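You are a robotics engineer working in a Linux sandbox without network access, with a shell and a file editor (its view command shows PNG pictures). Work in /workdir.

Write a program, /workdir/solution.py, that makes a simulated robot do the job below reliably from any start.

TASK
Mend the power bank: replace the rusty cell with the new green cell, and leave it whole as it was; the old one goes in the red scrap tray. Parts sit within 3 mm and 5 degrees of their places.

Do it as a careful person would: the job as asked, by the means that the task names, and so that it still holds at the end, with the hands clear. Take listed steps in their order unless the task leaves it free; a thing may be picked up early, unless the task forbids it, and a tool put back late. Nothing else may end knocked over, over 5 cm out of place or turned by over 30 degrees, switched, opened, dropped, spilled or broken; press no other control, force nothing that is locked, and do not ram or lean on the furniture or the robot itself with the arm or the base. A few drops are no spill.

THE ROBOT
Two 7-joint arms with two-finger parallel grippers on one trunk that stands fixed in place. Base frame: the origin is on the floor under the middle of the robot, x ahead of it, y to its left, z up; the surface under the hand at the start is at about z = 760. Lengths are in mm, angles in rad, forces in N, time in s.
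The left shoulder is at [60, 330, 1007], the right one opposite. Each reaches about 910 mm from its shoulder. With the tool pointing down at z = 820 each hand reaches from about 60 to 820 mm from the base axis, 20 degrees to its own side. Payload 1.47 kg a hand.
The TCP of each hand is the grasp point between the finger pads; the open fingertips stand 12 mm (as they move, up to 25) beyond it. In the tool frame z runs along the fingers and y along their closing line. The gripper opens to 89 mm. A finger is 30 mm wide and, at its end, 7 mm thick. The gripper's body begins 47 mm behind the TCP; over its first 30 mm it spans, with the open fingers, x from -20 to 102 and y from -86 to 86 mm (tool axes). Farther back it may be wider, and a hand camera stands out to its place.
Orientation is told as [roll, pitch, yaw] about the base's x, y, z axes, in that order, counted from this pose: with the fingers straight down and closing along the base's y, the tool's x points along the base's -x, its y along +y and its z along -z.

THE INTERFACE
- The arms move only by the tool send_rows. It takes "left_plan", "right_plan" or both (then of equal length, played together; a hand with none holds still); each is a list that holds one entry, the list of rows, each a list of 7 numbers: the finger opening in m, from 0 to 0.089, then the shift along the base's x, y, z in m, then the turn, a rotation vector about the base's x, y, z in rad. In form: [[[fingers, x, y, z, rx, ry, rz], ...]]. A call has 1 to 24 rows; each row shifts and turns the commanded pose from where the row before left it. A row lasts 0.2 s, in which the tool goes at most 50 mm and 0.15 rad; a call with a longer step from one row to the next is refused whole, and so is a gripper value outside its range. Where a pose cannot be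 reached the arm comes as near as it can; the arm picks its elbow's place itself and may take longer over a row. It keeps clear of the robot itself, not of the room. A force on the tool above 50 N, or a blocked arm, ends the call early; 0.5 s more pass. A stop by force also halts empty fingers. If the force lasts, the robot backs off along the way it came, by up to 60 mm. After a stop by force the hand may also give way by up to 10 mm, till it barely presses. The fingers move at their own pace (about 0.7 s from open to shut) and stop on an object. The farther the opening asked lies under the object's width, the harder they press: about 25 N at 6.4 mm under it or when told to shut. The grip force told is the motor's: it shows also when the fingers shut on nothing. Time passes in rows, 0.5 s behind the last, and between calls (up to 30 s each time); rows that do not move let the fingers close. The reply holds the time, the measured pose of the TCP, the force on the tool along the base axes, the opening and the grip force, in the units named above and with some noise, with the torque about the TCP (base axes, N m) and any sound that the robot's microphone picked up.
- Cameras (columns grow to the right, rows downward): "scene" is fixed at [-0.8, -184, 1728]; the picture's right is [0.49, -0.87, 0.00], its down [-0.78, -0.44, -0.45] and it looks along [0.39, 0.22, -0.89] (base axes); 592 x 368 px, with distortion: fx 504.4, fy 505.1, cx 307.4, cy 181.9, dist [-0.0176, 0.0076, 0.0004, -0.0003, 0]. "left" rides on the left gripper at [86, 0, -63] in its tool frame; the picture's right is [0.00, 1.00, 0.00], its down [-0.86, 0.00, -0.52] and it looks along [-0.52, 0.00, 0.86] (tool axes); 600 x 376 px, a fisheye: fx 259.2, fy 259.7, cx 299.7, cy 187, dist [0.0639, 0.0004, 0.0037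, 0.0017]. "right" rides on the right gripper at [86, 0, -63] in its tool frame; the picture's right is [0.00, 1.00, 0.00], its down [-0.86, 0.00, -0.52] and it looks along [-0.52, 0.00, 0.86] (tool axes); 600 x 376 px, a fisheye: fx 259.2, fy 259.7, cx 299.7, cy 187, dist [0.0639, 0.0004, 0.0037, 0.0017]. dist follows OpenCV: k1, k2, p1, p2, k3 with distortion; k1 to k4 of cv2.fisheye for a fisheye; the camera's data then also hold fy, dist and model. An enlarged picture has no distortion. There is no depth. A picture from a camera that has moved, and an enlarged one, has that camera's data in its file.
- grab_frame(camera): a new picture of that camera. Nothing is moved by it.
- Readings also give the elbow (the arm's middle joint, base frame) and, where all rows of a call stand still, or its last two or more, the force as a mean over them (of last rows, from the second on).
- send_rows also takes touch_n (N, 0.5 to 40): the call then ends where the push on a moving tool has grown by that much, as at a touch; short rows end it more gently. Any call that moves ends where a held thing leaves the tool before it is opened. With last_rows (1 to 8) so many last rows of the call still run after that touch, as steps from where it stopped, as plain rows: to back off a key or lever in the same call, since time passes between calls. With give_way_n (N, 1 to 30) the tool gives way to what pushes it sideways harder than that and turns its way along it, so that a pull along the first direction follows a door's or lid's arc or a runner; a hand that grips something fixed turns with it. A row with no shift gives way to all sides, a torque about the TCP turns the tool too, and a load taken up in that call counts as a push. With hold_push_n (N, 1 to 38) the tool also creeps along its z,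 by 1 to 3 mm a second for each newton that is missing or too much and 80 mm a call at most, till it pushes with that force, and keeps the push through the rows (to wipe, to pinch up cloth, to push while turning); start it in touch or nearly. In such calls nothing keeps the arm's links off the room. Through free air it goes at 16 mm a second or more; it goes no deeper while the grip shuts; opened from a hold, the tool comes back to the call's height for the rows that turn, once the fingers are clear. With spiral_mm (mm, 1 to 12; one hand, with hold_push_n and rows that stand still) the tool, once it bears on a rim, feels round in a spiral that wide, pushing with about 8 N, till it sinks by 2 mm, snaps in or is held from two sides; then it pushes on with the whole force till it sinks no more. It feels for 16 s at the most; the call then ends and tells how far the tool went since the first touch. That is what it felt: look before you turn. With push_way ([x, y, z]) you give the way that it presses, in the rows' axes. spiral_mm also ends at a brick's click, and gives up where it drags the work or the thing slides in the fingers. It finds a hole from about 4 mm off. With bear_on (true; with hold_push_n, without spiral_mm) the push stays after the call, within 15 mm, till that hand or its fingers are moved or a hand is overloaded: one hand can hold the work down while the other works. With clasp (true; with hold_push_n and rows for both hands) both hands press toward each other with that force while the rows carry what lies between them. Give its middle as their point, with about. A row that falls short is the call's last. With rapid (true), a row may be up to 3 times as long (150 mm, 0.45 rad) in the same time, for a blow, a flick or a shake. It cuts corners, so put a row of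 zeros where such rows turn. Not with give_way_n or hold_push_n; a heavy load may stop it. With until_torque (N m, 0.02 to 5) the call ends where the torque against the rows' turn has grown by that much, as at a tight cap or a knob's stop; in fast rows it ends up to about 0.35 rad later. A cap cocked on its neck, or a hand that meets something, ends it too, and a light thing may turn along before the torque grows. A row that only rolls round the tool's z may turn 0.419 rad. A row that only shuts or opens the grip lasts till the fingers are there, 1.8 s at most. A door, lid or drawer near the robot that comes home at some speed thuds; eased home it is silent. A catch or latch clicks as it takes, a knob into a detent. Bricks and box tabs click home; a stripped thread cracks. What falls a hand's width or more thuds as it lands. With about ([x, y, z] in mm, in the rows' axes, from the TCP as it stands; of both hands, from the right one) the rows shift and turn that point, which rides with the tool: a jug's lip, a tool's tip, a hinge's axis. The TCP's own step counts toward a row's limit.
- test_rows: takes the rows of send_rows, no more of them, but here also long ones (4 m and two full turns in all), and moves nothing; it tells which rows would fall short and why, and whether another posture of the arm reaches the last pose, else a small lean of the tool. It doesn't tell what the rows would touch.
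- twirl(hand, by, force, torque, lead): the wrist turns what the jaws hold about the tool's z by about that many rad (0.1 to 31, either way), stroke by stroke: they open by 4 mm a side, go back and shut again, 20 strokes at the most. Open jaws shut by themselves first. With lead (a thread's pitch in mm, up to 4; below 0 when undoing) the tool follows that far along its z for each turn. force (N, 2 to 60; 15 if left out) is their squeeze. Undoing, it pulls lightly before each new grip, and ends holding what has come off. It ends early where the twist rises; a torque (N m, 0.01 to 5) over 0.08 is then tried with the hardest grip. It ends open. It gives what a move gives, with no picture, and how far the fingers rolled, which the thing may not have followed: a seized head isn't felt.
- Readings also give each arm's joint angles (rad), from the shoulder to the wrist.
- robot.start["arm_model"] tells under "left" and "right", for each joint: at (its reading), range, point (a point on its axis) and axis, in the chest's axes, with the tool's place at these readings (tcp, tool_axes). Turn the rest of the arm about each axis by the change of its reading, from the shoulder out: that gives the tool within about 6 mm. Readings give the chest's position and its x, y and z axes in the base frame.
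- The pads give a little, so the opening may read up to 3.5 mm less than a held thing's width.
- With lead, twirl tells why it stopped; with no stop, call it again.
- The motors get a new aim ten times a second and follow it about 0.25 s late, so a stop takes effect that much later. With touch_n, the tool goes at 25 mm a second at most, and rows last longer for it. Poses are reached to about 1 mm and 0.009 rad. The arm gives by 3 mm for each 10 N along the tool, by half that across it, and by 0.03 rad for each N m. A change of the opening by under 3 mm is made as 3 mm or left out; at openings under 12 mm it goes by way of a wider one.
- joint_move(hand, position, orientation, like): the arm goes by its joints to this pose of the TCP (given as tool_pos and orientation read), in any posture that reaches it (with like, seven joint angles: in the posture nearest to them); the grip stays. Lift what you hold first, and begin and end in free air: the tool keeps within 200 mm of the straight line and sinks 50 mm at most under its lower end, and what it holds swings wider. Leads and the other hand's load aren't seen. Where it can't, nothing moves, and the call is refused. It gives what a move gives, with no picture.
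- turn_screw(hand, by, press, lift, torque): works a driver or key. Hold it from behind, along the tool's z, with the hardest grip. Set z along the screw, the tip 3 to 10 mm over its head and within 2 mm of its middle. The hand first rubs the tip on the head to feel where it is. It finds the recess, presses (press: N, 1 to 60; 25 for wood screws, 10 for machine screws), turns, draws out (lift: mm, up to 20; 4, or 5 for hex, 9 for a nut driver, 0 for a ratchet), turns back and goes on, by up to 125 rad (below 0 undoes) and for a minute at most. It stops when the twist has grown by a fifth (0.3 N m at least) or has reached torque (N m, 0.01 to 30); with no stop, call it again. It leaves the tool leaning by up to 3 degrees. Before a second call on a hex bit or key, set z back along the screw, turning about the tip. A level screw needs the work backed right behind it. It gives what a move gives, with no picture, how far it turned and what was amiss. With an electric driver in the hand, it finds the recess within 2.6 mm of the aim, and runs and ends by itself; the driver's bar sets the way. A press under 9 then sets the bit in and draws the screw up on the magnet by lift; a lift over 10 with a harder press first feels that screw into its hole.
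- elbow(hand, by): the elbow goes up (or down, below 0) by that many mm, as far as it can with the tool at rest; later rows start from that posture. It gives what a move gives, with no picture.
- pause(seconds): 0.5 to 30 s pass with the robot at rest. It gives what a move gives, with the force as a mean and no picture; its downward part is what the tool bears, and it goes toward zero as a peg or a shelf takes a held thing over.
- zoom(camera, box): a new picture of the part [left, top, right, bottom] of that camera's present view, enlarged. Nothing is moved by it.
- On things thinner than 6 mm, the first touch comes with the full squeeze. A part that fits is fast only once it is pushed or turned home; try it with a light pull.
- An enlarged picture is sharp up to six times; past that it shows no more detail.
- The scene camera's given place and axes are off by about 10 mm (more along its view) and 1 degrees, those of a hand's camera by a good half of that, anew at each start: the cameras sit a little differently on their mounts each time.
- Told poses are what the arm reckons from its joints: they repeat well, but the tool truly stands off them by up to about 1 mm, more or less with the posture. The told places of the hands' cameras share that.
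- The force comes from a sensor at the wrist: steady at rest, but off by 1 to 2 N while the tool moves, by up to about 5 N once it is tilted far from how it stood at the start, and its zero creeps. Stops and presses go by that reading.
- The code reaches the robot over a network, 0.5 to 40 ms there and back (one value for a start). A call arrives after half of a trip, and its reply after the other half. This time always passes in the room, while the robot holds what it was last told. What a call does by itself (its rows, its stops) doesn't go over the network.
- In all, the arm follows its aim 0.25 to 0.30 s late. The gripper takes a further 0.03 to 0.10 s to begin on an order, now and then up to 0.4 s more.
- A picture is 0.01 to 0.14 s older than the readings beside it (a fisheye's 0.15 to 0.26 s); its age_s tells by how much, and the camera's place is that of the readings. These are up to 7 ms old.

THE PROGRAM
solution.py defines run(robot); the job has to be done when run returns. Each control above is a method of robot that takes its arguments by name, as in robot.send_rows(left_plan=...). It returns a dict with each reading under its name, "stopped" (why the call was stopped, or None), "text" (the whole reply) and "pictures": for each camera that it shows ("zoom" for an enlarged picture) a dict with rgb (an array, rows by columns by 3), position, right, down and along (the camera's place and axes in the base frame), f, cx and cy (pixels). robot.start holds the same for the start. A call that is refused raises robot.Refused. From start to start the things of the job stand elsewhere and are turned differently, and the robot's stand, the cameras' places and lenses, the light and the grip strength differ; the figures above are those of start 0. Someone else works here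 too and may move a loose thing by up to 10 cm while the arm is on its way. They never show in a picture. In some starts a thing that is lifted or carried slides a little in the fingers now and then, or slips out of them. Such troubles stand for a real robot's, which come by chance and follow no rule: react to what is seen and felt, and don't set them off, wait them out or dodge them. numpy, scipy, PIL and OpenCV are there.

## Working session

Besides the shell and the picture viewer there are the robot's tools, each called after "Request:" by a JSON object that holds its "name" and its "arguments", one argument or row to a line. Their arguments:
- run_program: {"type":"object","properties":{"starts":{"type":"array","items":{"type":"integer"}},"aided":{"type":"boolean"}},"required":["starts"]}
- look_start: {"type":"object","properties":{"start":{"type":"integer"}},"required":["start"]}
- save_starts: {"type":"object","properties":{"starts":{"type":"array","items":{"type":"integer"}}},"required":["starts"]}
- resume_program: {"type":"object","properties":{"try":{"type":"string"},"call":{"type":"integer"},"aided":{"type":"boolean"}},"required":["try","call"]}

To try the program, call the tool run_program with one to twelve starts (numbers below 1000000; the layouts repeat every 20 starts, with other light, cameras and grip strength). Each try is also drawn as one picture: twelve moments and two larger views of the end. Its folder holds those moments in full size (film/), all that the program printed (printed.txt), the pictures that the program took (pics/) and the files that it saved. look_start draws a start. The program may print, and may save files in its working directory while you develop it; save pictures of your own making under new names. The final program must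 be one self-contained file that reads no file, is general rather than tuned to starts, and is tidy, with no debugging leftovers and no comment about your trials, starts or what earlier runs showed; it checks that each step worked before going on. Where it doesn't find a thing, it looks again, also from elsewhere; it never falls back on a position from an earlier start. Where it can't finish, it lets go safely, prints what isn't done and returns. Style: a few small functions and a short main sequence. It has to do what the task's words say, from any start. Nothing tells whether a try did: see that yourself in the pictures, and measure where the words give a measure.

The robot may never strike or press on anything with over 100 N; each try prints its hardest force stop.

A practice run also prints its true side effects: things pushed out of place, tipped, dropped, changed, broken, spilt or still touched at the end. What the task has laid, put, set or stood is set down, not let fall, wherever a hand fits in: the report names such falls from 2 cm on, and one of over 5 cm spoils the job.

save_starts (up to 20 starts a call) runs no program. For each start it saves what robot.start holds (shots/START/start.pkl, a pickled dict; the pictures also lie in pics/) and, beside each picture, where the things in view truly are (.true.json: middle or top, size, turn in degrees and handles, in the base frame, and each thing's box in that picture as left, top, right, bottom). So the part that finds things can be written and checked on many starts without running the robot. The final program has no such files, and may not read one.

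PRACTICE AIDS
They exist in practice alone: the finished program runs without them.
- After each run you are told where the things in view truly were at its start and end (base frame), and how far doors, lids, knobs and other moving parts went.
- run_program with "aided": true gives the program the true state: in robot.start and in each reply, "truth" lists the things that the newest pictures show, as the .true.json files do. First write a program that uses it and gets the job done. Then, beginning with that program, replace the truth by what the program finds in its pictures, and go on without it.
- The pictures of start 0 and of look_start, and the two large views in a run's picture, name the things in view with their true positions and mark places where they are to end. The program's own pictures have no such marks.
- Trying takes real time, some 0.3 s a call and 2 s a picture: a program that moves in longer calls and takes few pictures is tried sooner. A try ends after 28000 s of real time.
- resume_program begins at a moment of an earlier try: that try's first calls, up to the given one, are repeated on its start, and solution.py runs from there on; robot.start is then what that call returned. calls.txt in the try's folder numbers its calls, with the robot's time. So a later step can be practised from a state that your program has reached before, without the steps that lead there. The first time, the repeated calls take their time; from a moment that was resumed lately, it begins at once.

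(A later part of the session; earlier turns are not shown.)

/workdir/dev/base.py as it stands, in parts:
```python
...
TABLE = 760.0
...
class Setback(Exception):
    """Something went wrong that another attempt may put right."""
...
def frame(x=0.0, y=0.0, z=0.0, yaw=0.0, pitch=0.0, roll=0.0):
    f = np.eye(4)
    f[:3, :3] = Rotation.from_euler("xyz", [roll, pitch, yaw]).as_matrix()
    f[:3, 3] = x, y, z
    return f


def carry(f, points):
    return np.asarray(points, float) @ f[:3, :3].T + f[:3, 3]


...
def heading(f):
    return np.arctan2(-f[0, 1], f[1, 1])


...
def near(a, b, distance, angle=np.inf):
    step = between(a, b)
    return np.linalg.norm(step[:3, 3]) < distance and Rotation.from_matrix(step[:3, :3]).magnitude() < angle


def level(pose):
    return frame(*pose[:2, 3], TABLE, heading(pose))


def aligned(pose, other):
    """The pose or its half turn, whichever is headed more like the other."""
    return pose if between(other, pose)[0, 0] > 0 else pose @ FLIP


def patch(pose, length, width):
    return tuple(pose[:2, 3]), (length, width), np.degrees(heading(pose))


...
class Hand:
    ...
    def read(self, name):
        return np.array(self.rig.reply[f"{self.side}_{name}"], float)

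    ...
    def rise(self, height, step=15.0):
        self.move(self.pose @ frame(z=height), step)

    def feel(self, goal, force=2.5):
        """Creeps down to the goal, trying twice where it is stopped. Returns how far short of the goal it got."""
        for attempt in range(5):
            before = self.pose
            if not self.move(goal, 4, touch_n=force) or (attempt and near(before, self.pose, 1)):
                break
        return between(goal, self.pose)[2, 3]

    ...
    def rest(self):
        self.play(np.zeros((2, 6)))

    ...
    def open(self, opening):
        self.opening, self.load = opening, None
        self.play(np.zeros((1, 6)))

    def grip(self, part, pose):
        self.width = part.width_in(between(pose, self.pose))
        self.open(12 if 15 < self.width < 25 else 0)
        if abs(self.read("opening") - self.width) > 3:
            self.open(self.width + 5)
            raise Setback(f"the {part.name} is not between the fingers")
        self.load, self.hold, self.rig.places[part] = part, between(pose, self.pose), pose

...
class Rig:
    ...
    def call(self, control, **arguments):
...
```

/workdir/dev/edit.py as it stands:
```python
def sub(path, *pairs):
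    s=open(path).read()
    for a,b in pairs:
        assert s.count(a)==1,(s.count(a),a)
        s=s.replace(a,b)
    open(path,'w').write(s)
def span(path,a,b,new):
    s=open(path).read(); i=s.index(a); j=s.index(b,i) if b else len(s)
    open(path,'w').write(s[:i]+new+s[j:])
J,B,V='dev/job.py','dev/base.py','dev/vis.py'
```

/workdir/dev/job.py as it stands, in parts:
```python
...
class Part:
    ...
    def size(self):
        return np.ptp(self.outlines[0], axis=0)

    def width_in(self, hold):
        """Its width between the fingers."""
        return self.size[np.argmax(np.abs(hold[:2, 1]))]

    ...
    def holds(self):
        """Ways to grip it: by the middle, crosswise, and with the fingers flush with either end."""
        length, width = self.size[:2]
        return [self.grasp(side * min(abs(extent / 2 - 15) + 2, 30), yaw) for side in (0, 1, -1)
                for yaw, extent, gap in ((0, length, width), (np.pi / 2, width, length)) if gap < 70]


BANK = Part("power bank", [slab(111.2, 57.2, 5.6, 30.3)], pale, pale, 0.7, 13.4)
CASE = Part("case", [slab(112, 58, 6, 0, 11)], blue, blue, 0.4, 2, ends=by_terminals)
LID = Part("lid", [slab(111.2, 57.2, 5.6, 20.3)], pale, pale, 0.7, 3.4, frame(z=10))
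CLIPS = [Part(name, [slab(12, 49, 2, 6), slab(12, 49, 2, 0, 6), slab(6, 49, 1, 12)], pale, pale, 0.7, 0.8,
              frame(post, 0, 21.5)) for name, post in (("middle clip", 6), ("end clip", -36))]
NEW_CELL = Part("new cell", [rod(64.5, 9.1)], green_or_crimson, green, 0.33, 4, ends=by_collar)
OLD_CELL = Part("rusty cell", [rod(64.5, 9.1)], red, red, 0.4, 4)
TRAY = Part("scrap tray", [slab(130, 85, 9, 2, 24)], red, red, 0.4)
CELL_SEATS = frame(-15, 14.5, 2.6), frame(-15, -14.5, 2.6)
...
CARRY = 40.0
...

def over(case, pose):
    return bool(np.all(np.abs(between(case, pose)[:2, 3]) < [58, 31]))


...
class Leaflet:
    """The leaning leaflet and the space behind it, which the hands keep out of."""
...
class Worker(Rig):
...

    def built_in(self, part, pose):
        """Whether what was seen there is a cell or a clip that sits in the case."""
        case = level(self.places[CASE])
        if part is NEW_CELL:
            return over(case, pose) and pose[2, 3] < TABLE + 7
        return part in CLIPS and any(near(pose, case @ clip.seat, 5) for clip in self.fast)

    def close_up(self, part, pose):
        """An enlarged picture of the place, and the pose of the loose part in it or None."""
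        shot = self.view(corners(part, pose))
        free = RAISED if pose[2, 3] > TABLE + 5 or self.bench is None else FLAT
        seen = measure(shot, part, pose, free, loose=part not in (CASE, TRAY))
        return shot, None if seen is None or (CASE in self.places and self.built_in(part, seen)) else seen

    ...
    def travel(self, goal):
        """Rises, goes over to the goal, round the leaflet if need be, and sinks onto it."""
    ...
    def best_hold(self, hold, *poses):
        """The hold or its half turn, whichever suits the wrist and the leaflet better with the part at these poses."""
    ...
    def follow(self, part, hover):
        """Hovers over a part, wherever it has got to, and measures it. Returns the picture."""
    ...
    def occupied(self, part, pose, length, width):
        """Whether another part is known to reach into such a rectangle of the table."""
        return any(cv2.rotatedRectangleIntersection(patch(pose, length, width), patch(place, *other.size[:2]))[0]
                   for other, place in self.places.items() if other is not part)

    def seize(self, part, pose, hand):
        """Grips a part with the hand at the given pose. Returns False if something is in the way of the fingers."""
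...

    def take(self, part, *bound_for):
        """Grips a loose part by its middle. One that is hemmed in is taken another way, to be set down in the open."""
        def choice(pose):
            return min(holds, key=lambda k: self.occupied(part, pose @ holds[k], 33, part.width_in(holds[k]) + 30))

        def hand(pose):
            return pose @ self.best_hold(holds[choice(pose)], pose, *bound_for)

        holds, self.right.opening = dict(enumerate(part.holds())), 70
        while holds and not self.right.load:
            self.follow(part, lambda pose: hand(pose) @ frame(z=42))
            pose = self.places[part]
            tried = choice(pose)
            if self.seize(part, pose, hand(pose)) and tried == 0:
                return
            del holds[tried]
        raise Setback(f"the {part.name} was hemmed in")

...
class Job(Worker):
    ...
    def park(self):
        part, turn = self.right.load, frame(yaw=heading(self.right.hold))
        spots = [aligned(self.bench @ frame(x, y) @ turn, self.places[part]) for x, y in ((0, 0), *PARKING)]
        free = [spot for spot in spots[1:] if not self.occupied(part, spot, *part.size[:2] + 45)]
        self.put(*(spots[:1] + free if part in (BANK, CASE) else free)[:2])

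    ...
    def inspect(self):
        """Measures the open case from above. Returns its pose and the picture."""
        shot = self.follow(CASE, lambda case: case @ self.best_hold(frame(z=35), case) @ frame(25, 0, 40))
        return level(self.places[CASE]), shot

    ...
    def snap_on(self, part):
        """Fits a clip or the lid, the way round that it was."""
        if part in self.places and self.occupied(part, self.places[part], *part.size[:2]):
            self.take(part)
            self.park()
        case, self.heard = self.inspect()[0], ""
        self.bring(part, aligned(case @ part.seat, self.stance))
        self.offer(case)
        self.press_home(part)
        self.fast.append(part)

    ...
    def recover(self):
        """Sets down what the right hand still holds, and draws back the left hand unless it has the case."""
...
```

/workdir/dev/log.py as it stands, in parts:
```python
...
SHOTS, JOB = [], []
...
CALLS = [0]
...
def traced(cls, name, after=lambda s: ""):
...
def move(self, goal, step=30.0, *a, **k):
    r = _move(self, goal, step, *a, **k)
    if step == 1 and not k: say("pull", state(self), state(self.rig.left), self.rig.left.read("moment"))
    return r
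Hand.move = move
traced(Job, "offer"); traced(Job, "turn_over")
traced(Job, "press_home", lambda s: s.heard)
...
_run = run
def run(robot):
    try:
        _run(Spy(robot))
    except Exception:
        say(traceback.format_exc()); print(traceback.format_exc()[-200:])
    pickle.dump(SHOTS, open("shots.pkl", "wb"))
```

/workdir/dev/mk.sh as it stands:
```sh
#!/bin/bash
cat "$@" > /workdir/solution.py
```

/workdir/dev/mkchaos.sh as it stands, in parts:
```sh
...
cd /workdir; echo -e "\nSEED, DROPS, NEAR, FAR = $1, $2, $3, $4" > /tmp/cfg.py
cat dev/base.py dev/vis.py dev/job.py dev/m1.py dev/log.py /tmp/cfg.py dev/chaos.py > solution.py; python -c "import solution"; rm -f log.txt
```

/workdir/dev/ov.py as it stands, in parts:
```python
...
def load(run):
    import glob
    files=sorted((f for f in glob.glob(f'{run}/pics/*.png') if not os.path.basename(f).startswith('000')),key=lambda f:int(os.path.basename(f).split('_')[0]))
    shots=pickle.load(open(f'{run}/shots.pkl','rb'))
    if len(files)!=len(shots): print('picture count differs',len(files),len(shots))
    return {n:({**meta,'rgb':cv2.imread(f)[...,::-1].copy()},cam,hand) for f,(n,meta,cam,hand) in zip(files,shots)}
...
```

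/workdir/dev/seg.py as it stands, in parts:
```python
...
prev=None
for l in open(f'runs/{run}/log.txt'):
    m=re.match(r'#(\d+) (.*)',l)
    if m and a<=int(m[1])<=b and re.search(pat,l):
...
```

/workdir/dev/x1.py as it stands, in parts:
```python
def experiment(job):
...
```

```bash
cd /workdir && cat > dev/story.py <<'E'
"""story.py RUN FROM TO part : short account of one part"""
import sys,re
run,a,b,key=sys.argv[1].replace('_','_start'),int(sys.argv[2]),int(sys.argv[3]),sys.argv[4]
name={'green':'new cell','rusty':'rusty cell'}.get(key,key); last=None; prev=None
for l in open(f'runs/{run}/log.txt'):
    m=re.match(r'#(\d+) (.*)',l)
    if not m or not a<=int(m[1])<=b: continue
    t=m[2]
    if t.startswith('truth'):
        s='; '.join(x for x in t[6:].split('; ') if x.startswith((key,'case')))
        if s!=last: print('#'+m[1],'T',s); last=s
    elif re.match('CHAOS|grip|feel|press |find|lower|check_hold|turn_over|inhand',t) or ('RAISED' in t and prev!=m[1]) or (t.startswith('measure') and name in t[:22] and ('None' not in t or len(sys.argv)>5)) or 'heard' in t or 'force on' in t:
        if 'RAISED' in t:
            if prev==m[1]: continue
            prev=m[1]
        print('#'+m[1],re.sub(r' p-?0\.[0-4]| F\[.*| r\(.*','',t)[:150])
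E
python dev/story.py 040_10 130 260 rusty; python dev/story.py 040_12 200 470 clip
```

```text
#133 T case [431 -201 773] -90/0; rusty [417 -187 772] -90/9
#140 feel [(416.6 -186.3 793.7 y-89.8)] -> 3.0
#141 grip [rusty cell (416.6 -186.3 762.6 y-89.8)] -> None
#144 CHAOS drops rusty cell (415.9 -147.7 795.0 y-89.9)
#146 travel [(416.7 257.2 826.2 y-98.5 p11.3)] RAISED the rusty cell slipped out of the fingers
#151 T case [432 -201 773] -90/0; rusty [417 -129 779] -91/21
#155 T case [432 -201 773] -90/0
#163 T case [432 -201 773] -90/0; rusty [417 -129 779] -91/21
#163 measure [rusty cell (872.0 151.7 760.0 y158.2)] 3 -> (887.6 146.5 760.0 y152.2) 0.84 0.99
#163 measure [rusty cell (799.7 114.8 760.0 y153.4)] 3 -> (803.0 113.2 760.0 y154.8) 0.60 0.59
#163 measure [rusty cell (759.2 160.7 760.0 y161.6)] 3 -> (750.2 164.3 760.0 y161.7) 0.49 0.42
#163 measure [rusty cell (874.0 153.3 760.0 y154.3)] 3 -> (888.4 145.6 760.0 y151.6) 0.74 0.99
#163 measure [rusty cell (417.8 -140.7 780.0 y90.2)] 4 -> (417.6 -111.7 790.2 y88.9) 0.81 0.86
#167 measure [rusty cell (421.0 -126.9 760.0 y98.7)] 3 -> (421.6 -126.6 760.0 y95.8) 0.96 0.95
#167 measure [rusty cell (425.1 -125.2 760.0 y96.3)] 3 -> (422.7 -126.2 760.0 y96.3) 0.88 0.88
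#167 measure [rusty cell (701.9 77.8 760.0 y91.7)] 3 -> (702.5 78.4 760.0 y91.7) 0.82 0.82
#167 measure [rusty cell (412.8 -129.7 780.0 y-82.1)] 4 -> (414.0 -128.9 777.0 y-84.4) 0.96 0.94
#167 measure [rusty cell (415.5 -129.7 780.0 y-85.4)] 4 -> (420.3 -126.8 762.4 y-86.7) 0.92 0.93
#169 measure [rusty cell (421.6 -126.6 760.0 y95.8)] 3 -> (414.9 -131.8 775.5 y90.2 p20.2) 0.67 0.71 0.69 0.44 0.41 0.55 0.86 0.33
#169 find [rusty cell] -> (421.6 -126.6 760.0 y-84.2) 
#176 measure [rusty cell (415.9 -120.6 760.0 y80.5)] 3 -> (415.1 -121.9 760.0 y85.1) 0.53 0.70
#176 measure [rusty cell (417.5 -136.7 780.0 y87.7)] 4 -> (413.2 -117.6 749.9 y85.3) 0.42 0.67
#178 measure [rusty cell (415.1 -121.9 760.0 y85.1)] 3 -> (416.3 -133.4 772.0 y88.1 p19.1) 0.34 0.32 0.62 0.91 0.43 0.93 0.92 0.91
#178 find [rusty cell] -> (415.1 -121.9 760.0 y-94.9) 
#183 measure [rusty cell (415.1 -121.9 760.0 y-94.9)] 3 -> (420.1 -132.4 771.3 y-83.4 p-18.4) 0.33 0.44 0.38 0.41 0.78 0.88 0.93 0.91
#187 measure [rusty cell (420.1 -132.4 771.3 y-83.4 p-18.4)] 4 -> (419.9 -132.2 772.0 y-82.9 p-18.6) 0.89 0.89
#194 feel [(408.9 -123.5 797.6 y97.1 p18.6) 3] -> 0.0
#195 grip [rusty cell (419.9 -132.2 772.0 y-82.9 p-18.6)] -> None
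#196 CHAOS drops rusty cell (419.9 -132.2 803.1 y-82.9 p-18.6)
#198 travel [(406.2 247.4 827.0 y-99.6 p8.7)] RAISED the rusty cell slipped out of the fingers
#203 T case [432 -202 773] -90/0; rusty [420 -132 779] -112/57
#209 T case [432 -202 773] -90/0
#212 T case [432 -202 773] -90/0; rusty [420 -132 779] -112/57
#212 measure [rusty cell (871.3 153.3 760.0 y158.2)] 3 -> (885.9 148.4 760.0 y152.0) 0.83 1.00
#212 measure [rusty cell (798.8 116.1 760.0 y158.2)] 3 -> (807.3 113.6 760.0 y159.0) 0.56 0.58
#212 measure [rusty cell (758.1 162.1 760.0 y161.6)] 3 -> (739.7 168.6 760.0 y160.7) 0.52 0.46
#212 measure [rusty cell (873.6 154.7 760.0 y153.4)] 3 -> (886.7 147.8 760.0 y151.3) 0.76 1.00
#212 measure [rusty cell (869.9 151.7 760.0 y161.1)] 3 -> (885.0 150.7 760.0 y163.6) 0.66 0.82
#212 measure [rusty cell (412.5 -140.7 780.0 y80.1)] 4 -> (416.4 -64.5 814.6 y77.6) 0.75 0.92
#216 measure [rusty cell (425.7 -129.1 760.0 y77.9)] 3 -> (426.0 -130.9 760.0 y75.0) 0.97 0.77
#216 measure [rusty cell (781.5 263.8 760.0 y45.0)] 3 -> (790.3 275.0 760.0 y46.1) 0.50 0.54
#216 measure [rusty cell (416.4 -130.5 780.0 y77.9)] 4 -> (419.8 -132.4 773.0 y74.9) 1.00 0.85
#218 measure [rusty cell (426.0 -130.9 760.0 y75.0)] 3 -> (425.4 -131.9 760.0 y75.5) 0.66 0.81
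#218 find [rusty cell] -> (426.0 -130.9 760.0 y75.0) 
#225 measure [rusty cell (419.1 -126.6 760.0 y63.4)] 3 -> (419.2 -127.8 760.0 y66.4) 0.56 0.52
#225 measure [rusty cell (418.2 -138.4 780.0 y65.3)] 4 -> (419.0 -126.4 755.4 y62.9) 0.47 0.84
#227 measure [rusty cell (419.2 -127.8 760.0 y66.4)] 3 -> (419.9 -136.5 772.4 y70.9 p19.7) 0.38 0.39 0.68 0.88 0.50 0.64 0.87 0.54
#227 find [rusty cell] -> (419.2 -127.8 760.0 y66.4) 
#232 measure [rusty cell (419.2 -127.8 760.0 y66.4)] 3 -> (418.1 -135.4 771.8 y67.1 p19.4) 0.50 0.51 0.86 0.93 0.96 0.95 0.93 0.96
#237 measure [rusty cell (418.1 -135.4 771.8 y67.1 p19.4)] 4 -> (418.2 -134.8 772.2 y67.3 p19.4) 0.92 0.92
#241 feel [(429.8 -109.5 793.3 y67.3 p19.4) 3] -> 1.0
#242 grip [rusty cell (418.2 -134.8 772.2 y67.3 p19.4)] -> None
#242 take [rusty cell] RAISED the rusty cell was hemmed in
#243 CHAOS drops rusty cell (418.2 -134.8 807.3 y67.3 p19.4)
#245 reply 329.3 ['heard: thud'] [430.4, -108.9, 829.1]
#245 travel [(526.0 -201.4 802.0 y90.0)] RAISED the rusty cell slipped out of the fingers
#250 T case [432 -202 773] -90/0; rusty [252 -112 9] -105/180
#256 T case [432 -202 773] -90/0
#259 measure [rusty cell (871.9 152.9 760.0 y158.2)] 3 -> (887.5 147.3 760.0 y152.2) 0.61 0.99
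#259 measure [rusty cell (799.6 115.6 760.0 y159.4)] 3 -> (791.9 119.0 760.0 y157.6) 0.58 0.61
#259 measure [rusty cell (759.2 161.7 760.0 y161.6)] 3 -> (775.9 157.0 760.0 y162.7) 0.48 0.55
#259 measure [rusty cell (874.0 154.1 760.0 y154.2)] 3 -> (888.3 146.6 760.0 y152.0) 0.68 0.99
#203 feel [(526.0 -504.7 783.5 y90.1) 3] -> -0.3
#204 grip [middle clip (526.0 -504.7 760.0 y-89.9)] -> None
#208 T case [434 -304 773] -90/0; clip [525 -310 803] -90/0
#208 inhand middle clip [ -0.    0.4 -20.1] yaw 0 tilt 0 hold (-0.0 0.0 23.5 y180.0)
#210 inhand middle clip [ -0.    0.4 -20.1] yaw 0 tilt 0 hold (-0.0 0.0 23.5 y180.0)
#210 measure [middle clip (525.4 -310.0 799.6 y-90.4)] 1 -> (525.4 -309.7 799.6 y-90.4) 0.61 0.79 0.41 0.61 0.79 0.41
#210 check_hold [] ->  (0.3 -0.0 23.5 y180.0)
#211 CHAOS drops middle clip (452.7 -310.1 799.9 y-90.4)
#213 travel [(434.7 -310.5 823.5 y89.6)] RAISED the middle clip slipped out of the fingers
#218 T case [434 -304 773] -90/0; clip [475 -310 773] -92/25
#220 T case [434 -304 773] -90/0; clip [526 -424 763] -90/0; clip [475 -310 773] -92/25
#220 measure [middle clip (475.8 -301.2 760.0 y63.4)] 3 -> (476.2 -301.3 760.0 y63.2) 0.91 0.75 0.53 0.92 0.51 0.56
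#220 measure [middle clip (619.1 -206.3 760.0 y139.4)] 3 -> (616.5 -208.1 760.0 y138.6) 0.79 0.71 0.57 0.79 0.74 0.68
#220 measure [middle clip (471.7 -318.2 780.0 y63.1)] 4 -> (477.0 -300.0 758.2 y62.6) 0.91 0.82 0.93 0.59
#222 measure [middle clip (476.2 -301.3 760.0 y63.2)] 3 -> (475.3 -300.6 760.0 y63.0) 0.84 0.70 0.45 0.80 0.39 0.23
#222 find [middle clip] -> (476.2 -301.3 760.0 y-116.8) 
#229 measure [middle clip (525.8 -423.2 760.0 y90.0)] 3 -> (525.5 -423.4 760.0 y90.0) 1.00 0.86 0.54 1.00 0.86 0.31
#229 measure [middle clip (477.5 -303.9 760.0 y65.8)] 3 -> (476.3 -302.8 760.0 y66.1) 0.85 0.66 0.46 0.84 0.45 0.26
#229 measure [middle clip (470.4 -316.8 780.0 y66.4)] 4 -> (476.5 -301.6 758.4 y67.0) 0.72 0.62 0.83 0.67
#231 measure [middle clip (476.3 -302.8 760.0 y66.1)] 3 -> (476.5 -302.5 760.0 y66.6) 0.79 0.58 0.43 0.81 0.72 0.14
#231 find [middle clip] -> (476.3 -302.8 760.0 y-113.9) 
#234 measure [middle clip (476.3 -302.8 760.0 y-113.9)] 3 -> (476.4 -302.2 760.0 y-114.0) 0.84 0.66 0.46 0.84 0.69 0.18
#242 feel [(476.4 -302.2 783.5 y66.0) 3] -> 17.9
#248 T case [434 -304 773] -90/0; clip [526 -424 763] -90/0; clip [478 -310 773] -92/24
#250 measure [middle clip (525.8 -423.2 760.0 y90.0)] 3 -> (526.3 -423.1 760.0 y89.9) 0.93 0.93 0.53 0.93 0.93 0.41
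#250 measure [middle clip (485.1 -312.6 780.0 y83.3)] 4 -> (482.7 -310.6 770.4 y83.6) 0.91 0.61 0.91 0.89
#252 measure [middle clip (526.3 -423.1 760.0 y89.9)] 3 -> (525.9 -423.2 760.0 y89.9) 1.00 0.99 0.56 1.00 0.99 0.23
#252 find [middle clip] -> (526.3 -423.1 760.0 y-90.1) 
#257 T case [434 -304 773] -90/0; clip [501 -479 763] -91/0; clip [478 -310 773] -92/24
#259 measure [middle clip (450.1 -294.6 760.0 y72.5)] 3 -> (451.9 -295.1 760.0 y71.2) 0.87 0.78 0.41 0.86 0.81 0.31
#262 measure [middle clip (473.9 -306.1 760.0 y78.7)] 3 -> (475.5 -305.9 760.0 y78.7) 0.92 0.93 0.61 0.92 0.93 0.39
#262 measure [middle clip (501.8 -477.9 760.0 y88.0)] 3 -> (502.1 -478.0 760.0 y88.8) 1.00 1.00 0.53 1.00 1.00 0.46
#262 measure [middle clip (484.1 -314.7 780.0 y79.3)] 4 -> (484.1 -314.6 780.0 y79.4) 1.00 1.00 1.00 1.00
#264 measure [middle clip (502.1 -478.0 760.0 y88.8)] 3 -> (501.0 -478.8 760.0 y88.7) 1.00 0.64 0.34 1.00 0.51 0.14
#264 find [middle clip] -> (502.1 -478.0 760.0 y-91.2) 
#268 measure [middle clip (502.1 -478.0 760.0 y-91.2)] 3 -> (501.2 -478.5 760.0 y-91.1) 1.00 1.00 0.19 1.00 0.86 0.14
#275 feel [(501.2 -478.5 785.8 y178.9) 3] -> 0.2
#276 grip [middle clip (501.2 -478.5 760.0 y-91.1)] -> None
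#276 take [middle clip] RAISED the middle clip was hemmed in
#281 feel [(526.0 -504.7 773.8 y90.0)] -> 11.9
#281 lower [(526.0 -504.0 760.0 y180.0)] -> -0.1 
#287 T case [434 -304 773] -90/0; clip [526 -504 763] 180/0; clip [478 -310 773] -92/24
#291 measure [middle clip (525.9 -504.2 760.0 y-179.9)] 3 -> (525.8 -503.8 760.0 y179.9) 1.00 1.00 0.54 0.32 1.00 0.15
#296 feel [(525.8 -503.8 783.5 y179.9) 3] -> -0.1
#297 grip [middle clip (525.8 -503.8 760.0 y179.9)] -> None
#301 T case [434 -304 773] -90/0; clip [525 -310 803] -90/0; clip [478 -310 773] -92/24
#301 inhand middle clip [ -0.1   0.3 -20.5] yaw 0 tilt 0 hold (-0.3 0.0 23.7 y-0.0)
#303 T case [434 -304 773] -90/0; clip [525 -310 803] -90/1; clip [478 -310 773] -92/24
#303 inhand middle clip [ -0.1   0.3 -20.5] yaw 0 tilt 1 hold (-0.3 0.0 23.7 y-0.0)
#303 measure [middle clip (524.7 -310.4 799.8 y-90.4)] 1 -> (524.7 -310.0 799.8 y-90.4) 0.77 0.85 0.00 0.42 0.85 0.41
#303 check_hold [] ->  (0.1 0.0 23.7 y-0.0)
#304 CHAOS drops middle clip (506.7 -310.1 799.8 y-90.4)
#306 travel [(434.8 -310.5 823.7 y-90.4)] RAISED the middle clip slipped out of the fingers
#312 T case [434 -304 773] -90/0; clip [516 -312 768] -91/12; clip [479 -311 772] -95/22
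#318 measure [middle clip (516.7 -308.3 760.0 y79.7)] 3 -> (516.6 -308.0 760.0 y80.3) 0.99 0.86 0.49 1.00 0.54 0.43
#318 measure [middle clip (468.6 -300.6 760.0 y68.2)] 3 -> (472.1 -301.5 760.0 y67.5) 0.81 0.74 0.41 0.80 0.44 0.35
#318 measure [middle clip (475.3 -317.2 780.0 y67.9)] 4 -> (475.5 -307.6 766.7 y67.8) 0.78 0.75 0.71 0.46
#320 measure [middle clip (516.6 -308.0 760.0 y80.3)] 3 -> (516.3 -307.6 760.0 y79.4) 0.94 0.66 0.47 0.92 0.88 0.24
#320 find [middle clip] -> (516.6 -308.0 760.0 y-99.7) 
#325 measure [middle clip (516.6 -308.0 760.0 y-99.7)] 3 -> (516.3 -307.7 760.0 y-100.5) 0.94 0.88 0.47 0.92 0.88 0.28
#334 feel [(516.3 -307.7 783.5 y79.5) 3] -> 10.6
#340 T case [432 -303 773] -90/0; clip [521 -312 767] -91/10; clip [480 -309 770] -97/16
#342 measure [middle clip (518.2 -311.5 760.0 y90.0)] 3 -> (519.0 -310.8 760.0 y89.5) 0.89 0.90 0.31 0.85 0.90 0.37
#344 measure [middle clip (519.0 -310.8 760.0 y89.5)] 3 -> (518.7 -311.1 760.0 y89.7) 0.72 0.79 0.21 0.70 0.74 0.23
#344 find [middle clip] -> (519.0 -310.8 760.0 y-90.5) 
#349 measure [middle clip (519.0 -310.8 760.0 y-90.5)] 3 -> (521.6 -311.9 760.0 y-90.8) 0.88 0.87 0.17 0.86 0.83 0.23
#356 feel [(521.6 -311.9 785.8 y179.2) 3] -> 0.2
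#357 grip [middle clip (521.6 -311.9 760.0 y-90.8)] -> None
#357 take [middle clip (434.7 -310.0 781.5 y-90.3)] RAISED the middle clip was hemmed in
#362 feel [(526.0 -504.9 773.7 y90.0)] -> 11.7
#362 lower [(526.0 -504.0 760.0 y180.0)] -> -0.3 
#368 T case [432 -303 773] -90/0; clip [526 -504 763] -180/0; clip [481 -309 770] -97/16
#372 measure [middle clip (526.3 -504.2 760.0 y-179.9)] 3 -> (526.0 -503.2 760.0 y-179.9) 1.00 1.00 0.54 0.33 1.00 0.16
#376 feel [(526.0 -503.2 783.5 y-179.9) 3] -> -0.3
#377 grip [middle clip (526.0 -503.2 760.0 y-179.9)] -> None
#381 T case [432 -303 773] -90/0; clip [523 -310 804] -90/0; clip [481 -309 770] -97/16
#381 inhand middle clip [  0.7   0.4 -19.8] yaw 0 tilt 0 hold (-0.5 0.0 23.2 y-0.0)
#383 T case [432 -303 773] -90/0; clip [523 -310 803] -90/0; clip [481 -309 770] -97/16
#383 inhand middle clip [  0.7   0.4 -20.8] yaw 0 tilt 0 hold (-0.5 0.0 23.2 y-0.0)
#383 measure [middle clip (522.6 -309.8 800.6 y-89.9)] 1 -> (522.6 -309.1 800.6 y-89.9) 0.76 0.85 0.00 0.42 0.85 0.41
#383 check_hold [] ->  (0.2 -0.0 23.2 y-0.0)
#385 feel [(432.3 -309.9 813.7 y-89.7)] -> 0.5
#390 press [(432.3 -309.9 797.7 y-89.7) 13] -> None
#392 T case [434 -303 773] -90/0; clip [432 -311 789] -89/2; clip [483 -308 770] -97/15
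#392 inhand middle clip [  0.4  -0.5 -20.4] yaw 0 tilt 2 hold (0.2 -0.0 23.2 y-0.0)
#392 measure [middle clip (432.5 -310.5 786.2 y-89.3)] 1 -> (432.5 -311.1 786.2 y-89.3) 0.79 0.67 0.00 0.79 0.67 0.28
#392 check_hold [] ->  (-0.5 -0.0 23.2 y0.0)
#394 feel [(432.3 -310.5 813.7 y-89.7)] -> 0.0
#399 press [(432.3 -310.5 797.7 y-89.7) 13] -> None
#401 T case [435 -302 773] -90/0; clip [432 -311 789] -89/4; clip [487 -308 768] -98/12
#401 inhand middle clip [  0.6  -0.3 -20.4] yaw 0 tilt 4 hold (-0.5 -0.0 23.2 y0.0)
#401 check_hold [] RAISED the middle clip has slid in the fingers
#406 feel [(526.0 -503.5 771.2 y-90.0)] -> 12.2
#406 lower [(526.0 -504.0 760.0 y-90.0)] -> 0.2 
#412 T case [435 -302 773] -90/0; clip [526 -504 763] -90/0; clip [487 -308 768] -98/12
#416 measure [middle clip (525.6 -504.2 760.0 y-90.0)] 3 -> (525.9 -504.0 760.0 y-90.1) 1.00 1.00 0.54 1.00 1.00 0.28
#420 feel [(525.9 -504.0 783.5 y89.9) 3] -> 0.3
#421 grip [middle clip (525.9 -504.0 760.0 y-90.1)] -> None
#425 T case [435 -302 773] -90/0; clip [525 -309 803] -90/0; clip [487 -308 768] -98/12
#425 inhand middle clip [ -0.6  -0.3 -20.1] yaw 0 tilt 0 hold (-0.3 0.0 23.8 y180.0)
#427 inhand middle clip [ -0.5  -0.3 -20.1] yaw 0 tilt 0 hold (-0.3 0.0 23.8 y180.0)
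#427 measure [middle clip (524.7 -308.8 799.3 y-90.2)] 1 -> (524.7 -308.8 799.3 y-90.2) 0.66 0.78 0.41 0.66 0.78 0.41
#427 check_hold [] ->  (-0.3 0.0 23.8 y180.0)
#428 CHAOS drops middle clip (453.0 -308.6 799.9 y-90.2)
#430 travel [(435.0 -308.3 823.8 y90.1)] RAISED the middle clip slipped out of the fingers
#435 T case [435 -302 773] -90/0; clip [458 -309 783] -90/18; clip [487 -308 768] -98/12
#437 measure [middle clip (620.6 -206.1 760.0 y135.0)] 3 -> (617.7 -208.4 760.0 y133.0) 0.82 0.81 0.54 0.81 0.81 0.19
#442 measure [middle clip (460.1 -302.1 760.0 y83.7)] 3 -> (459.2 -302.0 760.0 y82.8) 1.00 1.00 0.66 1.00 1.00 0.43
#447 measure [middle clip (888.0 -735.2 760.0 y180.0)] 3 -> (884.6 -728.1 760.0 y149.0) 0.69 0.40 0.49 0.62 0.59 0.94
#447 measure [middle clip (891.0 -734.5 760.0 y180.0)] 3 -> (885.8 -725.7 760.0 y154.9) 0.73 0.44 0.44 0.64 0.67 0.93
#447 measure [middle clip (491.5 -313.3 760.0 y104.9)] 3 -> (487.4 -314.5 760.0 y104.7) 0.85 0.79 0.63 0.85 0.83 0.55
#447 measure [middle clip (467.6 -305.5 780.0 y-77.5)] 4 -> (463.7 -301.2 791.2 y-77.7) 0.87 0.81 0.87 0.82
#447 measure [middle clip (478.4 -303.8 780.0 y-77.4)] 4 -> (469.4 -304.0 784.6 y-77.7) 0.86 0.81 0.86 0.83
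#454 measure [middle clip (891.9 -736.2 760.0 y147.7)] 3 -> (887.9 -722.2 760.0 y149.3) 0.95 0.88 0.48 0.95 0.74 0.97
#454 measure [middle clip (465.0 -307.8 760.0 y90.0)] 3 -> (468.0 -307.3 760.0 y92.3) 0.90 0.91 0.26 0.91 0.91 0.44
#454 measure [middle clip (458.6 -308.9 780.0 y-88.0)] 4 -> (478.8 -304.7 711.8 y-92.6) 0.91 0.91 1.00 0.99
#456 measure [middle clip (468.0 -307.3 760.0 y92.3)] 3 -> (467.9 -307.6 760.0 y89.2) 0.82 0.81 0.00 0.83 0.82 0.26
#456 find [middle clip] -> (468.0 -307.3 760.0 y-87.7) 
#463 measure [middle clip (484.6 -301.0 760.0 y67.2)] 3 -> (484.8 -301.1 760.0 y66.2) 0.82 0.66 0.47 0.82 0.42 0.56
#463 measure [middle clip (637.9 -203.9 760.0 y135.0)] 3 -> (641.3 -201.0 760.0 y132.2) 0.83 0.69 0.53 0.84 0.69 0.00
```

```bash
cd /workdir && python - <<'E'
exec(open('dev/edit.py').read())
span(J,'    def built_in(','    def close_up(','''    def mistaken(self, part, pose, shot):
        """Whether what was seen there is really the other clip, or a cell that sits in the case."""
        case, eye = level(self.places[CASE]), shot.camera[:3, 3]
        if part in CLIPS:
            others = [case @ clip.seat if clip in self.fast else self.places.get(clip) for clip in CLIPS if clip != part]
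        else:
            others = [case @ seat for seat in CELL_SEATS if part is NEW_CELL]
        for other in others:
            if other is not None:
                slid = frame(*(pose[:3, 3] - eye) * (other[2, 3] - pose[2, 3]) / (pose[2, 3] - eye[2])) @ pose
                if near(level(aligned(slid, other)), level(other), 6, 0.15):
                    return True
        return False

''')
sub(J,("self.built_in(part, seen)","self.mistaken(part, seen, shot)"),
('''        def hand(pose):
            return pose @ self.best_hold(holds[choice(pose)], pose, *bound_for)

''','''        def hand(pose):
            return pose @ self.best_hold(holds[choice(pose)], pose, *bound_for)

        def hover(pose):
            return overhead(pose) if self.by_case(part, pose) else hand(pose) @ frame(z=42)

'''),
('''            self.follow(part, lambda pose: hand(pose) @ frame(z=42))
            pose = self.places[part]
            tried = choice(pose)
            if self.seize(part, pose, hand(pose)) and tried == 0:
                return
''','''            self.follow(part, hover)
            pose = self.places[part]
            tried = choice(pose)
            if self.by_case(part, pose):
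                self.pick_off(part)
            elif self.seize(part, pose, hand(pose)) and tried == 0:
                return
'''),
('''    def take(self, part, *bound_for):''','''    def by_case(self, part, pose):
        """Whether a cell or a clip lies on or against the open case, so that its height and tilt are uncertain."""
        return part.size[:2].min() < 20 and CASE in self.places and bool(cv2.rotatedRectangleIntersection(
            patch(pose, *part.size[:2] + 20), patch(self.places[CASE], *CASE.size[:2]))[0])

    def pick_off(self, part):
        """Grips such a part at whatever height the fingers come to rest, sighting it from straight above."""
        for hold in sorted(part.holds(), key=part.width_in):
            pose = level(self.places[part])
            hand = pose @ self.best_hold(hold, pose)
            self.right.opening = part.width_in(hold) + 12
            self.travel(hand @ frame(z=48))
            lift = frame(z=self.right.feel(hand) + 1)
            self.right.move(lift @ hand)
            try:
                return self.right.grip(part, lift @ pose)
            except Setback:
                self.follow(part, overhead)
        raise Setback(f"the {part.name} could not be got hold of")

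    def take(self, part, *bound_for):'''),
('''def over(case''','''def overhead(pose):
    """The hand's pose that has the camera nearly straight above a place."""
    return frame(pose[0, 3] - 70, pose[1, 3], TABLE + 100, np.pi)


def over(case'''),
('''        if part in self.places and self.occupied(part, self.places[part], *part.size[:2]):
            self.take(part)
            self.park()
''','''        if part in self.places and self.occupied(part, self.places[part], *part.size[:2]):
            self.take(part)
            self.park()
'''),
)
sub('dev/log.py',('traced(Job, "offer")','''STATES = {}
_achieve = achieve
def achieve(job, step):
    r = _achieve(job, step)
    STATES[step.__name__] = dict(call=CALLS[0], places={p.name: v.tolist() for p, v in job.places.items()}, origins={p.name: v.tolist() for p, v in job.origins.items()},
        mount=job.mount.tolist(), leaflet=(job.leaflet.foot, job.leaflet.edge) if job.leaflet else None, bench=np.asarray(job.bench).tolist(), stance=np.asarray(job.stance).tolist(), fast=[p.name for p in job.fast],
        lens={k: (v if isinstance(v, str) else np.asarray(v).tolist()) for k, v in job.lens.items() if k != "rgb"})
    pickle.dump(STATES, open("states.pkl", "wb"))
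    return r
traced(Job, "pick_off")
traced(Job, "offer")'''))
E
cat > dev/res.py <<'E'
"""usage: res.py RUN STEP expfile : builds solution.py that restores the job's state after that step and runs experiment(job)"""
import sys,pickle
run,step,exp=sys.argv[1].replace('_','_start'),sys.argv[2],sys.argv[3]
S=pickle.load(open(f'runs/{run}/states.pkl','rb'))[step]; S['leaflet']=[float(v) for v in S['leaflet']]
src=''.join(open(f'dev/{f}.py').read() for f in ('base','vis','job','m1'))
src+=f'''
def run(robot):
    S = {S}
    robot.start = {{**robot.start, "pictures": {{"right": S["lens"]}}}}
    job = Job(robot); P = {{p.name: p for p in (BANK, CASE, LID, *CLIPS, NEW_CELL, OLD_CELL, TRAY)}}
    job.right.opening = float(job.right.read("opening")); job.left.opening = float(job.left.read("opening"))
    job.mount, job.bench, job.stance = [np.array(S[k]) for k in ("mount", "bench", "stance")]
    job.leaflet = Leaflet.__new__(Leaflet); job.leaflet.foot, job.leaflet.edge = S["leaflet"]
    job.places, job.origins = [{{P[n]: np.array(v) for n, v in S[k].items()}} for k in ("places", "origins")]
    job.fast = [P[n] for n in S["fast"]]
    experiment(job)
'''+open(exp).read()+open('dev/log.py').read()
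open('solution.py','w').write(src); print('call',S['call'])
E
dev/mk.sh dev/base.py dev/vis.py dev/job.py dev/m1.py dev/log.py; python -c "import solution"; rm -f log.txt
```

```text
(no output)
```

Request:
{"name": "run_program", "arguments": {
  "starts": [3,18],
  "aided": true
}}

```text
start 3: the program ran to its end; ended at 525 s after 426 calls; force stops 0; side effects: none; picture: runs/041_start3/film.png
truly, at the start (base frame, mm): power bank case middle [375.0, -283.0, 773.0], turned -42.0 degrees; green cell middle [272.0, -99.0, 769.0], turned -128.0 degrees; power bank lid middle [375.0, -283.0, 780.0], turned -42.0 degrees; red scrap tray top [327.0, 80.0, 764.0], turned -90.0 degrees; leaflet middle [484.0, 90.0, 893.0], turned -90.0 degrees; cell rest middle [335.0, -69.0, 766.0], turned -103.0 degrees; red scrap tray middle [327.0, 80.0, 772.0], turned -90.0 degrees; warming plate middle [685.0, 0.0, 794.0], turned 90.0 degrees; suction cup middle [650.0, -260.0, 781.0], turned 90.0 degrees; warming plate cord middle [672.0, 205.0, 767.0]; warming plate plug middle [680.0, 293.0, 818.0], turned 0.0 degrees
truly, at the end (base frame, mm): power bank case middle [376.0, -283.0, 773.0], turned -42.0 degrees; green cell middle [354.0, -284.0, 772.0], turned -42.0 degrees; power bank lid middle [376.0, -283.0, 780.0], turned -42.0 degrees; rusty cell middle [327.0, 66.0, 773.0], turned -87.0 degrees; red scrap tray top [328.0, 81.0, 764.0], turned -90.0 degrees; cell rest middle [335.0, -69.0, 766.0], turned -103.0 degrees; suction cup middle [650.0, -260.0, 781.0], turned 90.0 degrees; leaflet middle [484.0, 90.0, 893.0], turned -90.0 degrees; red scrap tray middle [328.0, 81.0, 772.0], turned -90.0 degrees; warming plate middle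 [685.0, 0.0, 794.0], turned 90.0 degrees
truly, parts that move: screwdriver swivel cap turns from 0 (shut) to 360 (open) degrees: -0 at the start, -0 to -0 on the way, -0 at the end
dismantle: the power bank slipped out of the fingers
fit_new_cell: the new cell was hemmed in
fit_new_cell: the new cell slipped out of the fingers
fit_new_cell: the new cell slipped out of the fingers
The power bank is mended.

start 18: the program ran to its end; ended at 440 s after 338 calls; force stops 0; side effects: none; picture: runs/041_start18/film.png
truly, at the start (base frame, mm): power bank case middle [599.0, -92.0, 773.0], turned -89.0 degrees; green cell middle [497.0, 122.0, 769.0], turned 143.0 degrees; power bank lid middle [599.0, -92.0, 780.0], turned -89.0 degrees; red scrap tray top [487.0, 275.0, 764.0], turned -101.0 degrees; cell rest middle [481.0, 40.0, 766.0], turned -112.0 degrees; leaflet middle [654.0, 240.0, 893.0], turned -90.0 degrees; red scrap tray middle [487.0, 275.0, 772.0], turned -101.0 degrees; suction cup middle [800.0, -110.0, 781.0], turned 90.0 degrees
truly, at the end (base frame, mm): power bank case middle [598.0, -93.0, 773.0], turned -89.0 degrees; green cell middle [583.0, -79.0, 772.0], turned -89.0 degrees; power bank lid middle [598.0, -93.0, 780.0], turned -89.0 degrees; rusty cell middle [483.0, 257.0, 773.0], turned -101.0 degrees; red scrap tray top [487.0, 275.0, 764.0], turned -101.0 degrees; cell rest middle [481.0, 40.0, 766.0], turned -112.0 degrees; suction cup middle [800.0, -110.0, 781.0], turned 90.0 degrees; leaflet middle [654.0, 240.0, 893.0], turned -90.0 degrees; warming plate middle [835.0, 150.0, 794.0], turned 90.0 degrees; red scrap tray middle [487.0, 275.0, 772.0], turned -101.0 degrees
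truly, parts that move: screwdriver swivel cap turns from 0 (shut) to 360 (open) degrees: -0 at the start, -0 to -0 on the way, -0 at the end
The power bank is mended.
```

```bash
cd /workdir && cat > dev/x7.py <<'E'
def truth(job, key):
    job.right.rest(); r = job.call("grab_frame", camera="right"); SHOTS.append((CALLS[0], {}, None, None))
    c = job.places[CASE]
    return [(carry(np.linalg.inv(c), t["centre"]).round().astype(int).tolist(), round((t["yaw"] - np.degrees(heading(c))) % 180), t.get("tilt")) for t in r["truth"] if key in t["name"] and "centre" in t and np.linalg.norm(t["centre"] - c[:3, 3]) < RANGE]
def experiment(job):
    for part, dx, dy, yaw in DROPS:
        def fetch():
            job.inspect(); job.take(part)
        n0 = CALLS[0]; fails = []
        for attempt in range(6):
            try:
                if attempt: job.recover()
                fetch(); break
            except Setback as s: fails.append(str(s).replace(part.name, "")[4:24])
        print("   got" if job.right.load else "   FAILED", n0, CALLS[0], fails)
        if not job.right.load: return
        case = job.places[CASE]
        at = frame(dx, dy, CARRY) @ aligned(level(case @ (part.seat if part.seat is not None else SEAT)), job.places[part]) @ frame(yaw=yaw)
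        job.travel(at @ job.right.hold)
        job.right.open(job.right.width + 4); job.right.rest(); job.right.rest()
        job.places[part] = level(at); job.right.rise(50)
        print("drop", dx, dy, yaw, truth(job, KEY), end="")
E
cat > /tmp/e.py <<'E'
KEY, RANGE = "clip", 125
DROPS = [(CLIPS[k], dx, dy, yaw) for k, dx, dy, yaw in ((0,18,0,0),(0,26,0,0),(0,35,0,0),(0,46,0,0),(1,20,0,0),(1,30,0,0),(0,8,0,0),(0,0,-30,0),(0,0,15,1.2),(1,0,18,0.3),(0,20,-25,0.6),(0,200,0,0))]
E
cat /tmp/e.py dev/x7.py > /tmp/x.py; python dev/res.py 041_18 fit_new_cell /tmp/x.py
```

```text
call 193
```

Request:
{"name": "resume_program", "arguments": {
  "try": "041_start18",
  "call": 193,
  "aided": true
}}

```text
start 18: the program ran to its end; ended at 1782 s after 942 calls; force stops 0; side effects: none; picture: runs/042_start18/film.png
truly, at the start (base frame, mm): power bank case middle [599.0, -92.0, 773.0], turned -89.0 degrees; green cell middle [497.0, 122.0, 769.0], turned 143.0 degrees; power bank lid middle [599.0, -92.0, 780.0], turned -89.0 degrees; red scrap tray top [487.0, 275.0, 764.0], turned -101.0 degrees; cell rest middle [481.0, 40.0, 766.0], turned -112.0 degrees; leaflet middle [654.0, 240.0, 893.0], turned -90.0 degrees; red scrap tray middle [487.0, 275.0, 772.0], turned -101.0 degrees; suction cup middle [800.0, -110.0, 781.0], turned 90.0 degrees
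truly, at the end (base frame, mm): power bank case middle [495.0, -210.0, 773.0], turned -89.0 degrees; green cell middle [480.0, -195.0, 772.0], turned -90.0 degrees; green cell middle [509.0, -196.0, 772.0], turned -89.0 degrees; cell clip middle [587.0, -331.0, 763.0], turned -90.0 degrees; cell clip middle [532.0, -217.0, 785.0], turned -90.0 degrees; power bank lid middle [492.0, -371.0, 770.0], turned -89.0 degrees; rusty cell middle [483.0, 257.0, 773.0], turned -101.0 degrees; red scrap tray top [487.0, 275.0, 764.0], turned -101.0 degrees; cell rest middle [481.0, 40.0, 766.0], turned -112.0 degrees; red scrap tray middle [487.0, 275.0, 772.0], turned -101.0 degrees
truly, parts that move: screwdriver swivel cap turns from 0 (shut) to 360 (open) degrees: -0 at the start, -0 to -0 on the way, -0 at the end
   got 0 13 []
drop 18 0 0 [([6, 37, 25], 0, 90)]   FAILED 21 942 [' could not be made o', ' could not be made o', ' could not be made o', ' could not be made o', ' could not be made o', ' could not be made o']
```

```bash
cd /workdir && python dev/story.py 042_18 14 75 clip x | cut -c1-170 | head -50
```

```text
#21 T case [495 -210 773] -89/0; clip [587 -331 763] -90/0; clip [532 -217 785] -90/90
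#29 measure [middle clip (512.8 -216.5 760.0 y89.6)] 3 -> None 0.19 0.19 0.25 0.34 0.31 0.25 0.34 0.25 0.34 0.30
#31 measure [middle clip (510.8 -183.6 760.0 y6.5)] 3 -> None 0.34 0.34 0.53 0.31 0.29 0.53
#31 measure [middle clip (494.7 -216.5 781.5 y-90.4)] 4 -> None 0.00 0.00 0.24 0.23
#31 measure [middle clip (494.8 -204.5 781.5 y89.6)] 4 -> None 0.00 0.00 0.00 0.25
#31 measure [middle clip (496.5 -304.5 780.0 y89.6)] 4 -> None 0.28 0.00 0.27 0.41
#31 measure [middle clip (483.3 -191.9 780.0 y-0.4)] 4 -> None 0.53 0.49 0.47 0.45
#31 measure [middle clip (510.4 -189.6 780.0 y-0.4)] 4 -> None 0.49 0.47 0.42 0.23
#34 measure [middle clip (606.1 43.0 760.0 y138.0)] 3 -> None 0.00 0.00 0.00 0.00 0.00 0.00
#34 measure [middle clip (494.7 -216.5 781.5 y-90.4)] 4 -> None 0.00 0.00 0.23 0.23
#34 measure [middle clip (494.8 -204.5 781.5 y89.6)] 4 -> None 0.00 0.00 0.00 0.00
#34 measure [middle clip (509.4 -189.6 780.0 y-0.4)] 4 -> None 0.42 0.42 0.49 0.47
#34 measure [middle clip (481.4 -189.9 780.0 y-0.4)] 4 -> None 0.00 0.38 0.48 0.47
#38 measure [middle clip (655.7 436.7 760.0 y161.6)] 3 -> None 0.00 0.00 0.00 0.36 0.33 0.00
#38 measure [middle clip (582.8 -331.8 760.0 y90.0)] 3 -> (584.1 -331.8 760.0 y90.5) 0.88 0.83 0.42 0.88 0.74 0.74
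#38 measure [middle clip (720.8 468.5 760.0 y180.0)] 3 -> None 0.00 0.00 0.00 0.00 0.00 0.00
#38 measure [middle clip (257.8 -786.9 760.0 y56.3)] 3 -> None 0.00 0.00 0.00 0.00 0.00 0.00
#38 measure [middle clip (554.1 -225.1 760.0 y80.5)] 3 -> None 0.00 0.00 0.28 0.65 0.64 0.00
#38 measure [middle clip (368.4 -564.1 760.0 y33.7)] 3 -> None 0.00 0.00 0.00 0.29 0.26 0.00
#38 measure [middle clip (516.2 -186.9 760.0 y4.1)] 3 -> None 0.45 0.40 0.85 0.42 0.45 0.86
#38 measure [middle clip (494.7 -216.5 781.5 y-90.4)] 4 -> None 0.00 0.00 0.00 0.00
#38 measure [middle clip (494.8 -204.5 781.5 y89.6)] 4 -> None 0.00 0.00 0.00 0.00
#38 measure [middle clip (538.8 -219.2 780.0 y71.1)] 4 -> None 0.55 0.53 0.68 0.66
#38 measure [middle clip (501.4 -185.5 780.0 y-0.4)] 4 -> None 0.47 0.44 0.47 0.45
#40 measure [middle clip (584.1 -331.8 760.0 y90.5)] 3 -> (586.4 -331.3 760.0 y90.5) 0.76 0.75 0.34 0.76 0.49 0.18
#44 measure [middle clip (586.5 -331.8 760.0 y90.0)] 3 -> (586.1 -331.3 760.0 y90.0) 1.00 1.00 0.54 1.00 1.00 0.47
#44 measure [middle clip (672.2 -40.3 760.0 y136.8)] 3 -> None 0.00 0.00 0.00 0.27 0.00 0.24
#44 measure [middle clip (543.5 -208.9 760.0 y115.2)] 3 -> None 0.47 0.46 0.00 0.55 0.53 0.41
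#44 measure [middle clip (494.7 -216.5 781.5 y-90.4)] 4 -> None 0.19 0.00 0.19 0.00
#44 measure [middle clip (494.8 -204.5 781.5 y89.6)] 4 -> None 0.00 0.00 0.00 0.00
#44 measure [middle clip (533.7 -215.3 780.0 y-63.9)] 4 -> None 0.42 0.36 0.49 0.51
#44 measure [middle clip (477.3 -192.8 780.0 y0.7)] 4 -> None 0.39 0.47 0.50 0.45
#46 measure [middle clip (586.1 -331.3 760.0 y90.0)] 3 -> (587.1 -331.7 760.0 y90.0) 1.00 0.99 0.57 1.00 0.85 0.36
#49 measure [middle clip (585.0 -330.2 760.0 y90.0)] 3 -> (585.9 -331.4 760.0 y90.2) 1.00 0.88 0.73 1.00 0.88 0.83
#49 measure [middle clip (558.5 -236.8 760.0 y49.4)] 3 -> (552.8 -233.8 760.0 y50.1) 0.74 0.73 0.53 0.74 0.73 0.45
#49 measure [middle clip (258.8 384.5 760.0 y180.0)] 3 -> None 0.00 0.00 0.00 0.39 0.38 0.00
#49 measure [middle clip (873.4 483.9 760.0 y81.9)] 3 -> None 0.42 0.43 0.47 0.49 0.43 0.42
#49 measure [middle clip (360.0 -280.0 760.0 y180.0)] 3 -> None 0.00 0.00 0.00 0.37 0.37 0.43
#49 measure [middle clip (360.5 -331.6 760.0 y173.7)] 3 -> None 0.00 0.00 0.00 0.00 0.28 0.00
#49 measure [middle clip (304.4 -537.4 760.0 y20.2)] 3 -> None 0.00 0.00 0.00 0.00 0.00 0.00
#49 measure [middle clip (494.7 -216.5 781.5 y-90.4)] 4 -> None 0.00 0.00 0.00 0.00
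#49 measure [middle clip (494.8 -204.5 781.5 y89.6)] 4 -> None 0.00 0.00 0.00 0.00
#49 measure [middle clip (541.2 -223.8 780.0 y49.8)] 4 -> (548.0 -230.1 767.2 y51.9) 0.77 0.74 0.65 0.72
#49 measure [middle clip (485.0 -304.9 780.0 y89.6)] 4 -> None 0.00 0.23 0.63 0.39
#49 measure [middle clip (534.2 -220.7 780.0 y55.9)] 4 -> (539.7 -223.9 774.2 y52.8) 0.74 0.74 0.74 0.74
#51 measure [middle clip (552.8 -233.8 760.0 y50.1)] 3 -> (552.5 -232.0 760.0 y55.7) 0.63 0.62 0.43 0.78 0.79 0.36
#51 find [middle clip] -> (552.8 -233.8 760.0 y50.1) 
#55 measure [middle clip (552.8 -233.8 760.0 y50.1)] 3 -> None 0.00 0.00 0.00 0.00 0.00 0.00 0.00 0.00 0.00 0.00
#57 measure [middle clip (582.0 -329.5 760.0 y90.0)] 3 -> (586.1 -330.2 760.0 y90.2) 0.93 0.79 0.51 0.93 0.47 0.45
#57 measure [middle clip (186.0 -786.2 760.0 y180.0)] 3 -> None 0.00 0.00 0.00 0.00 0.00 0.00
```

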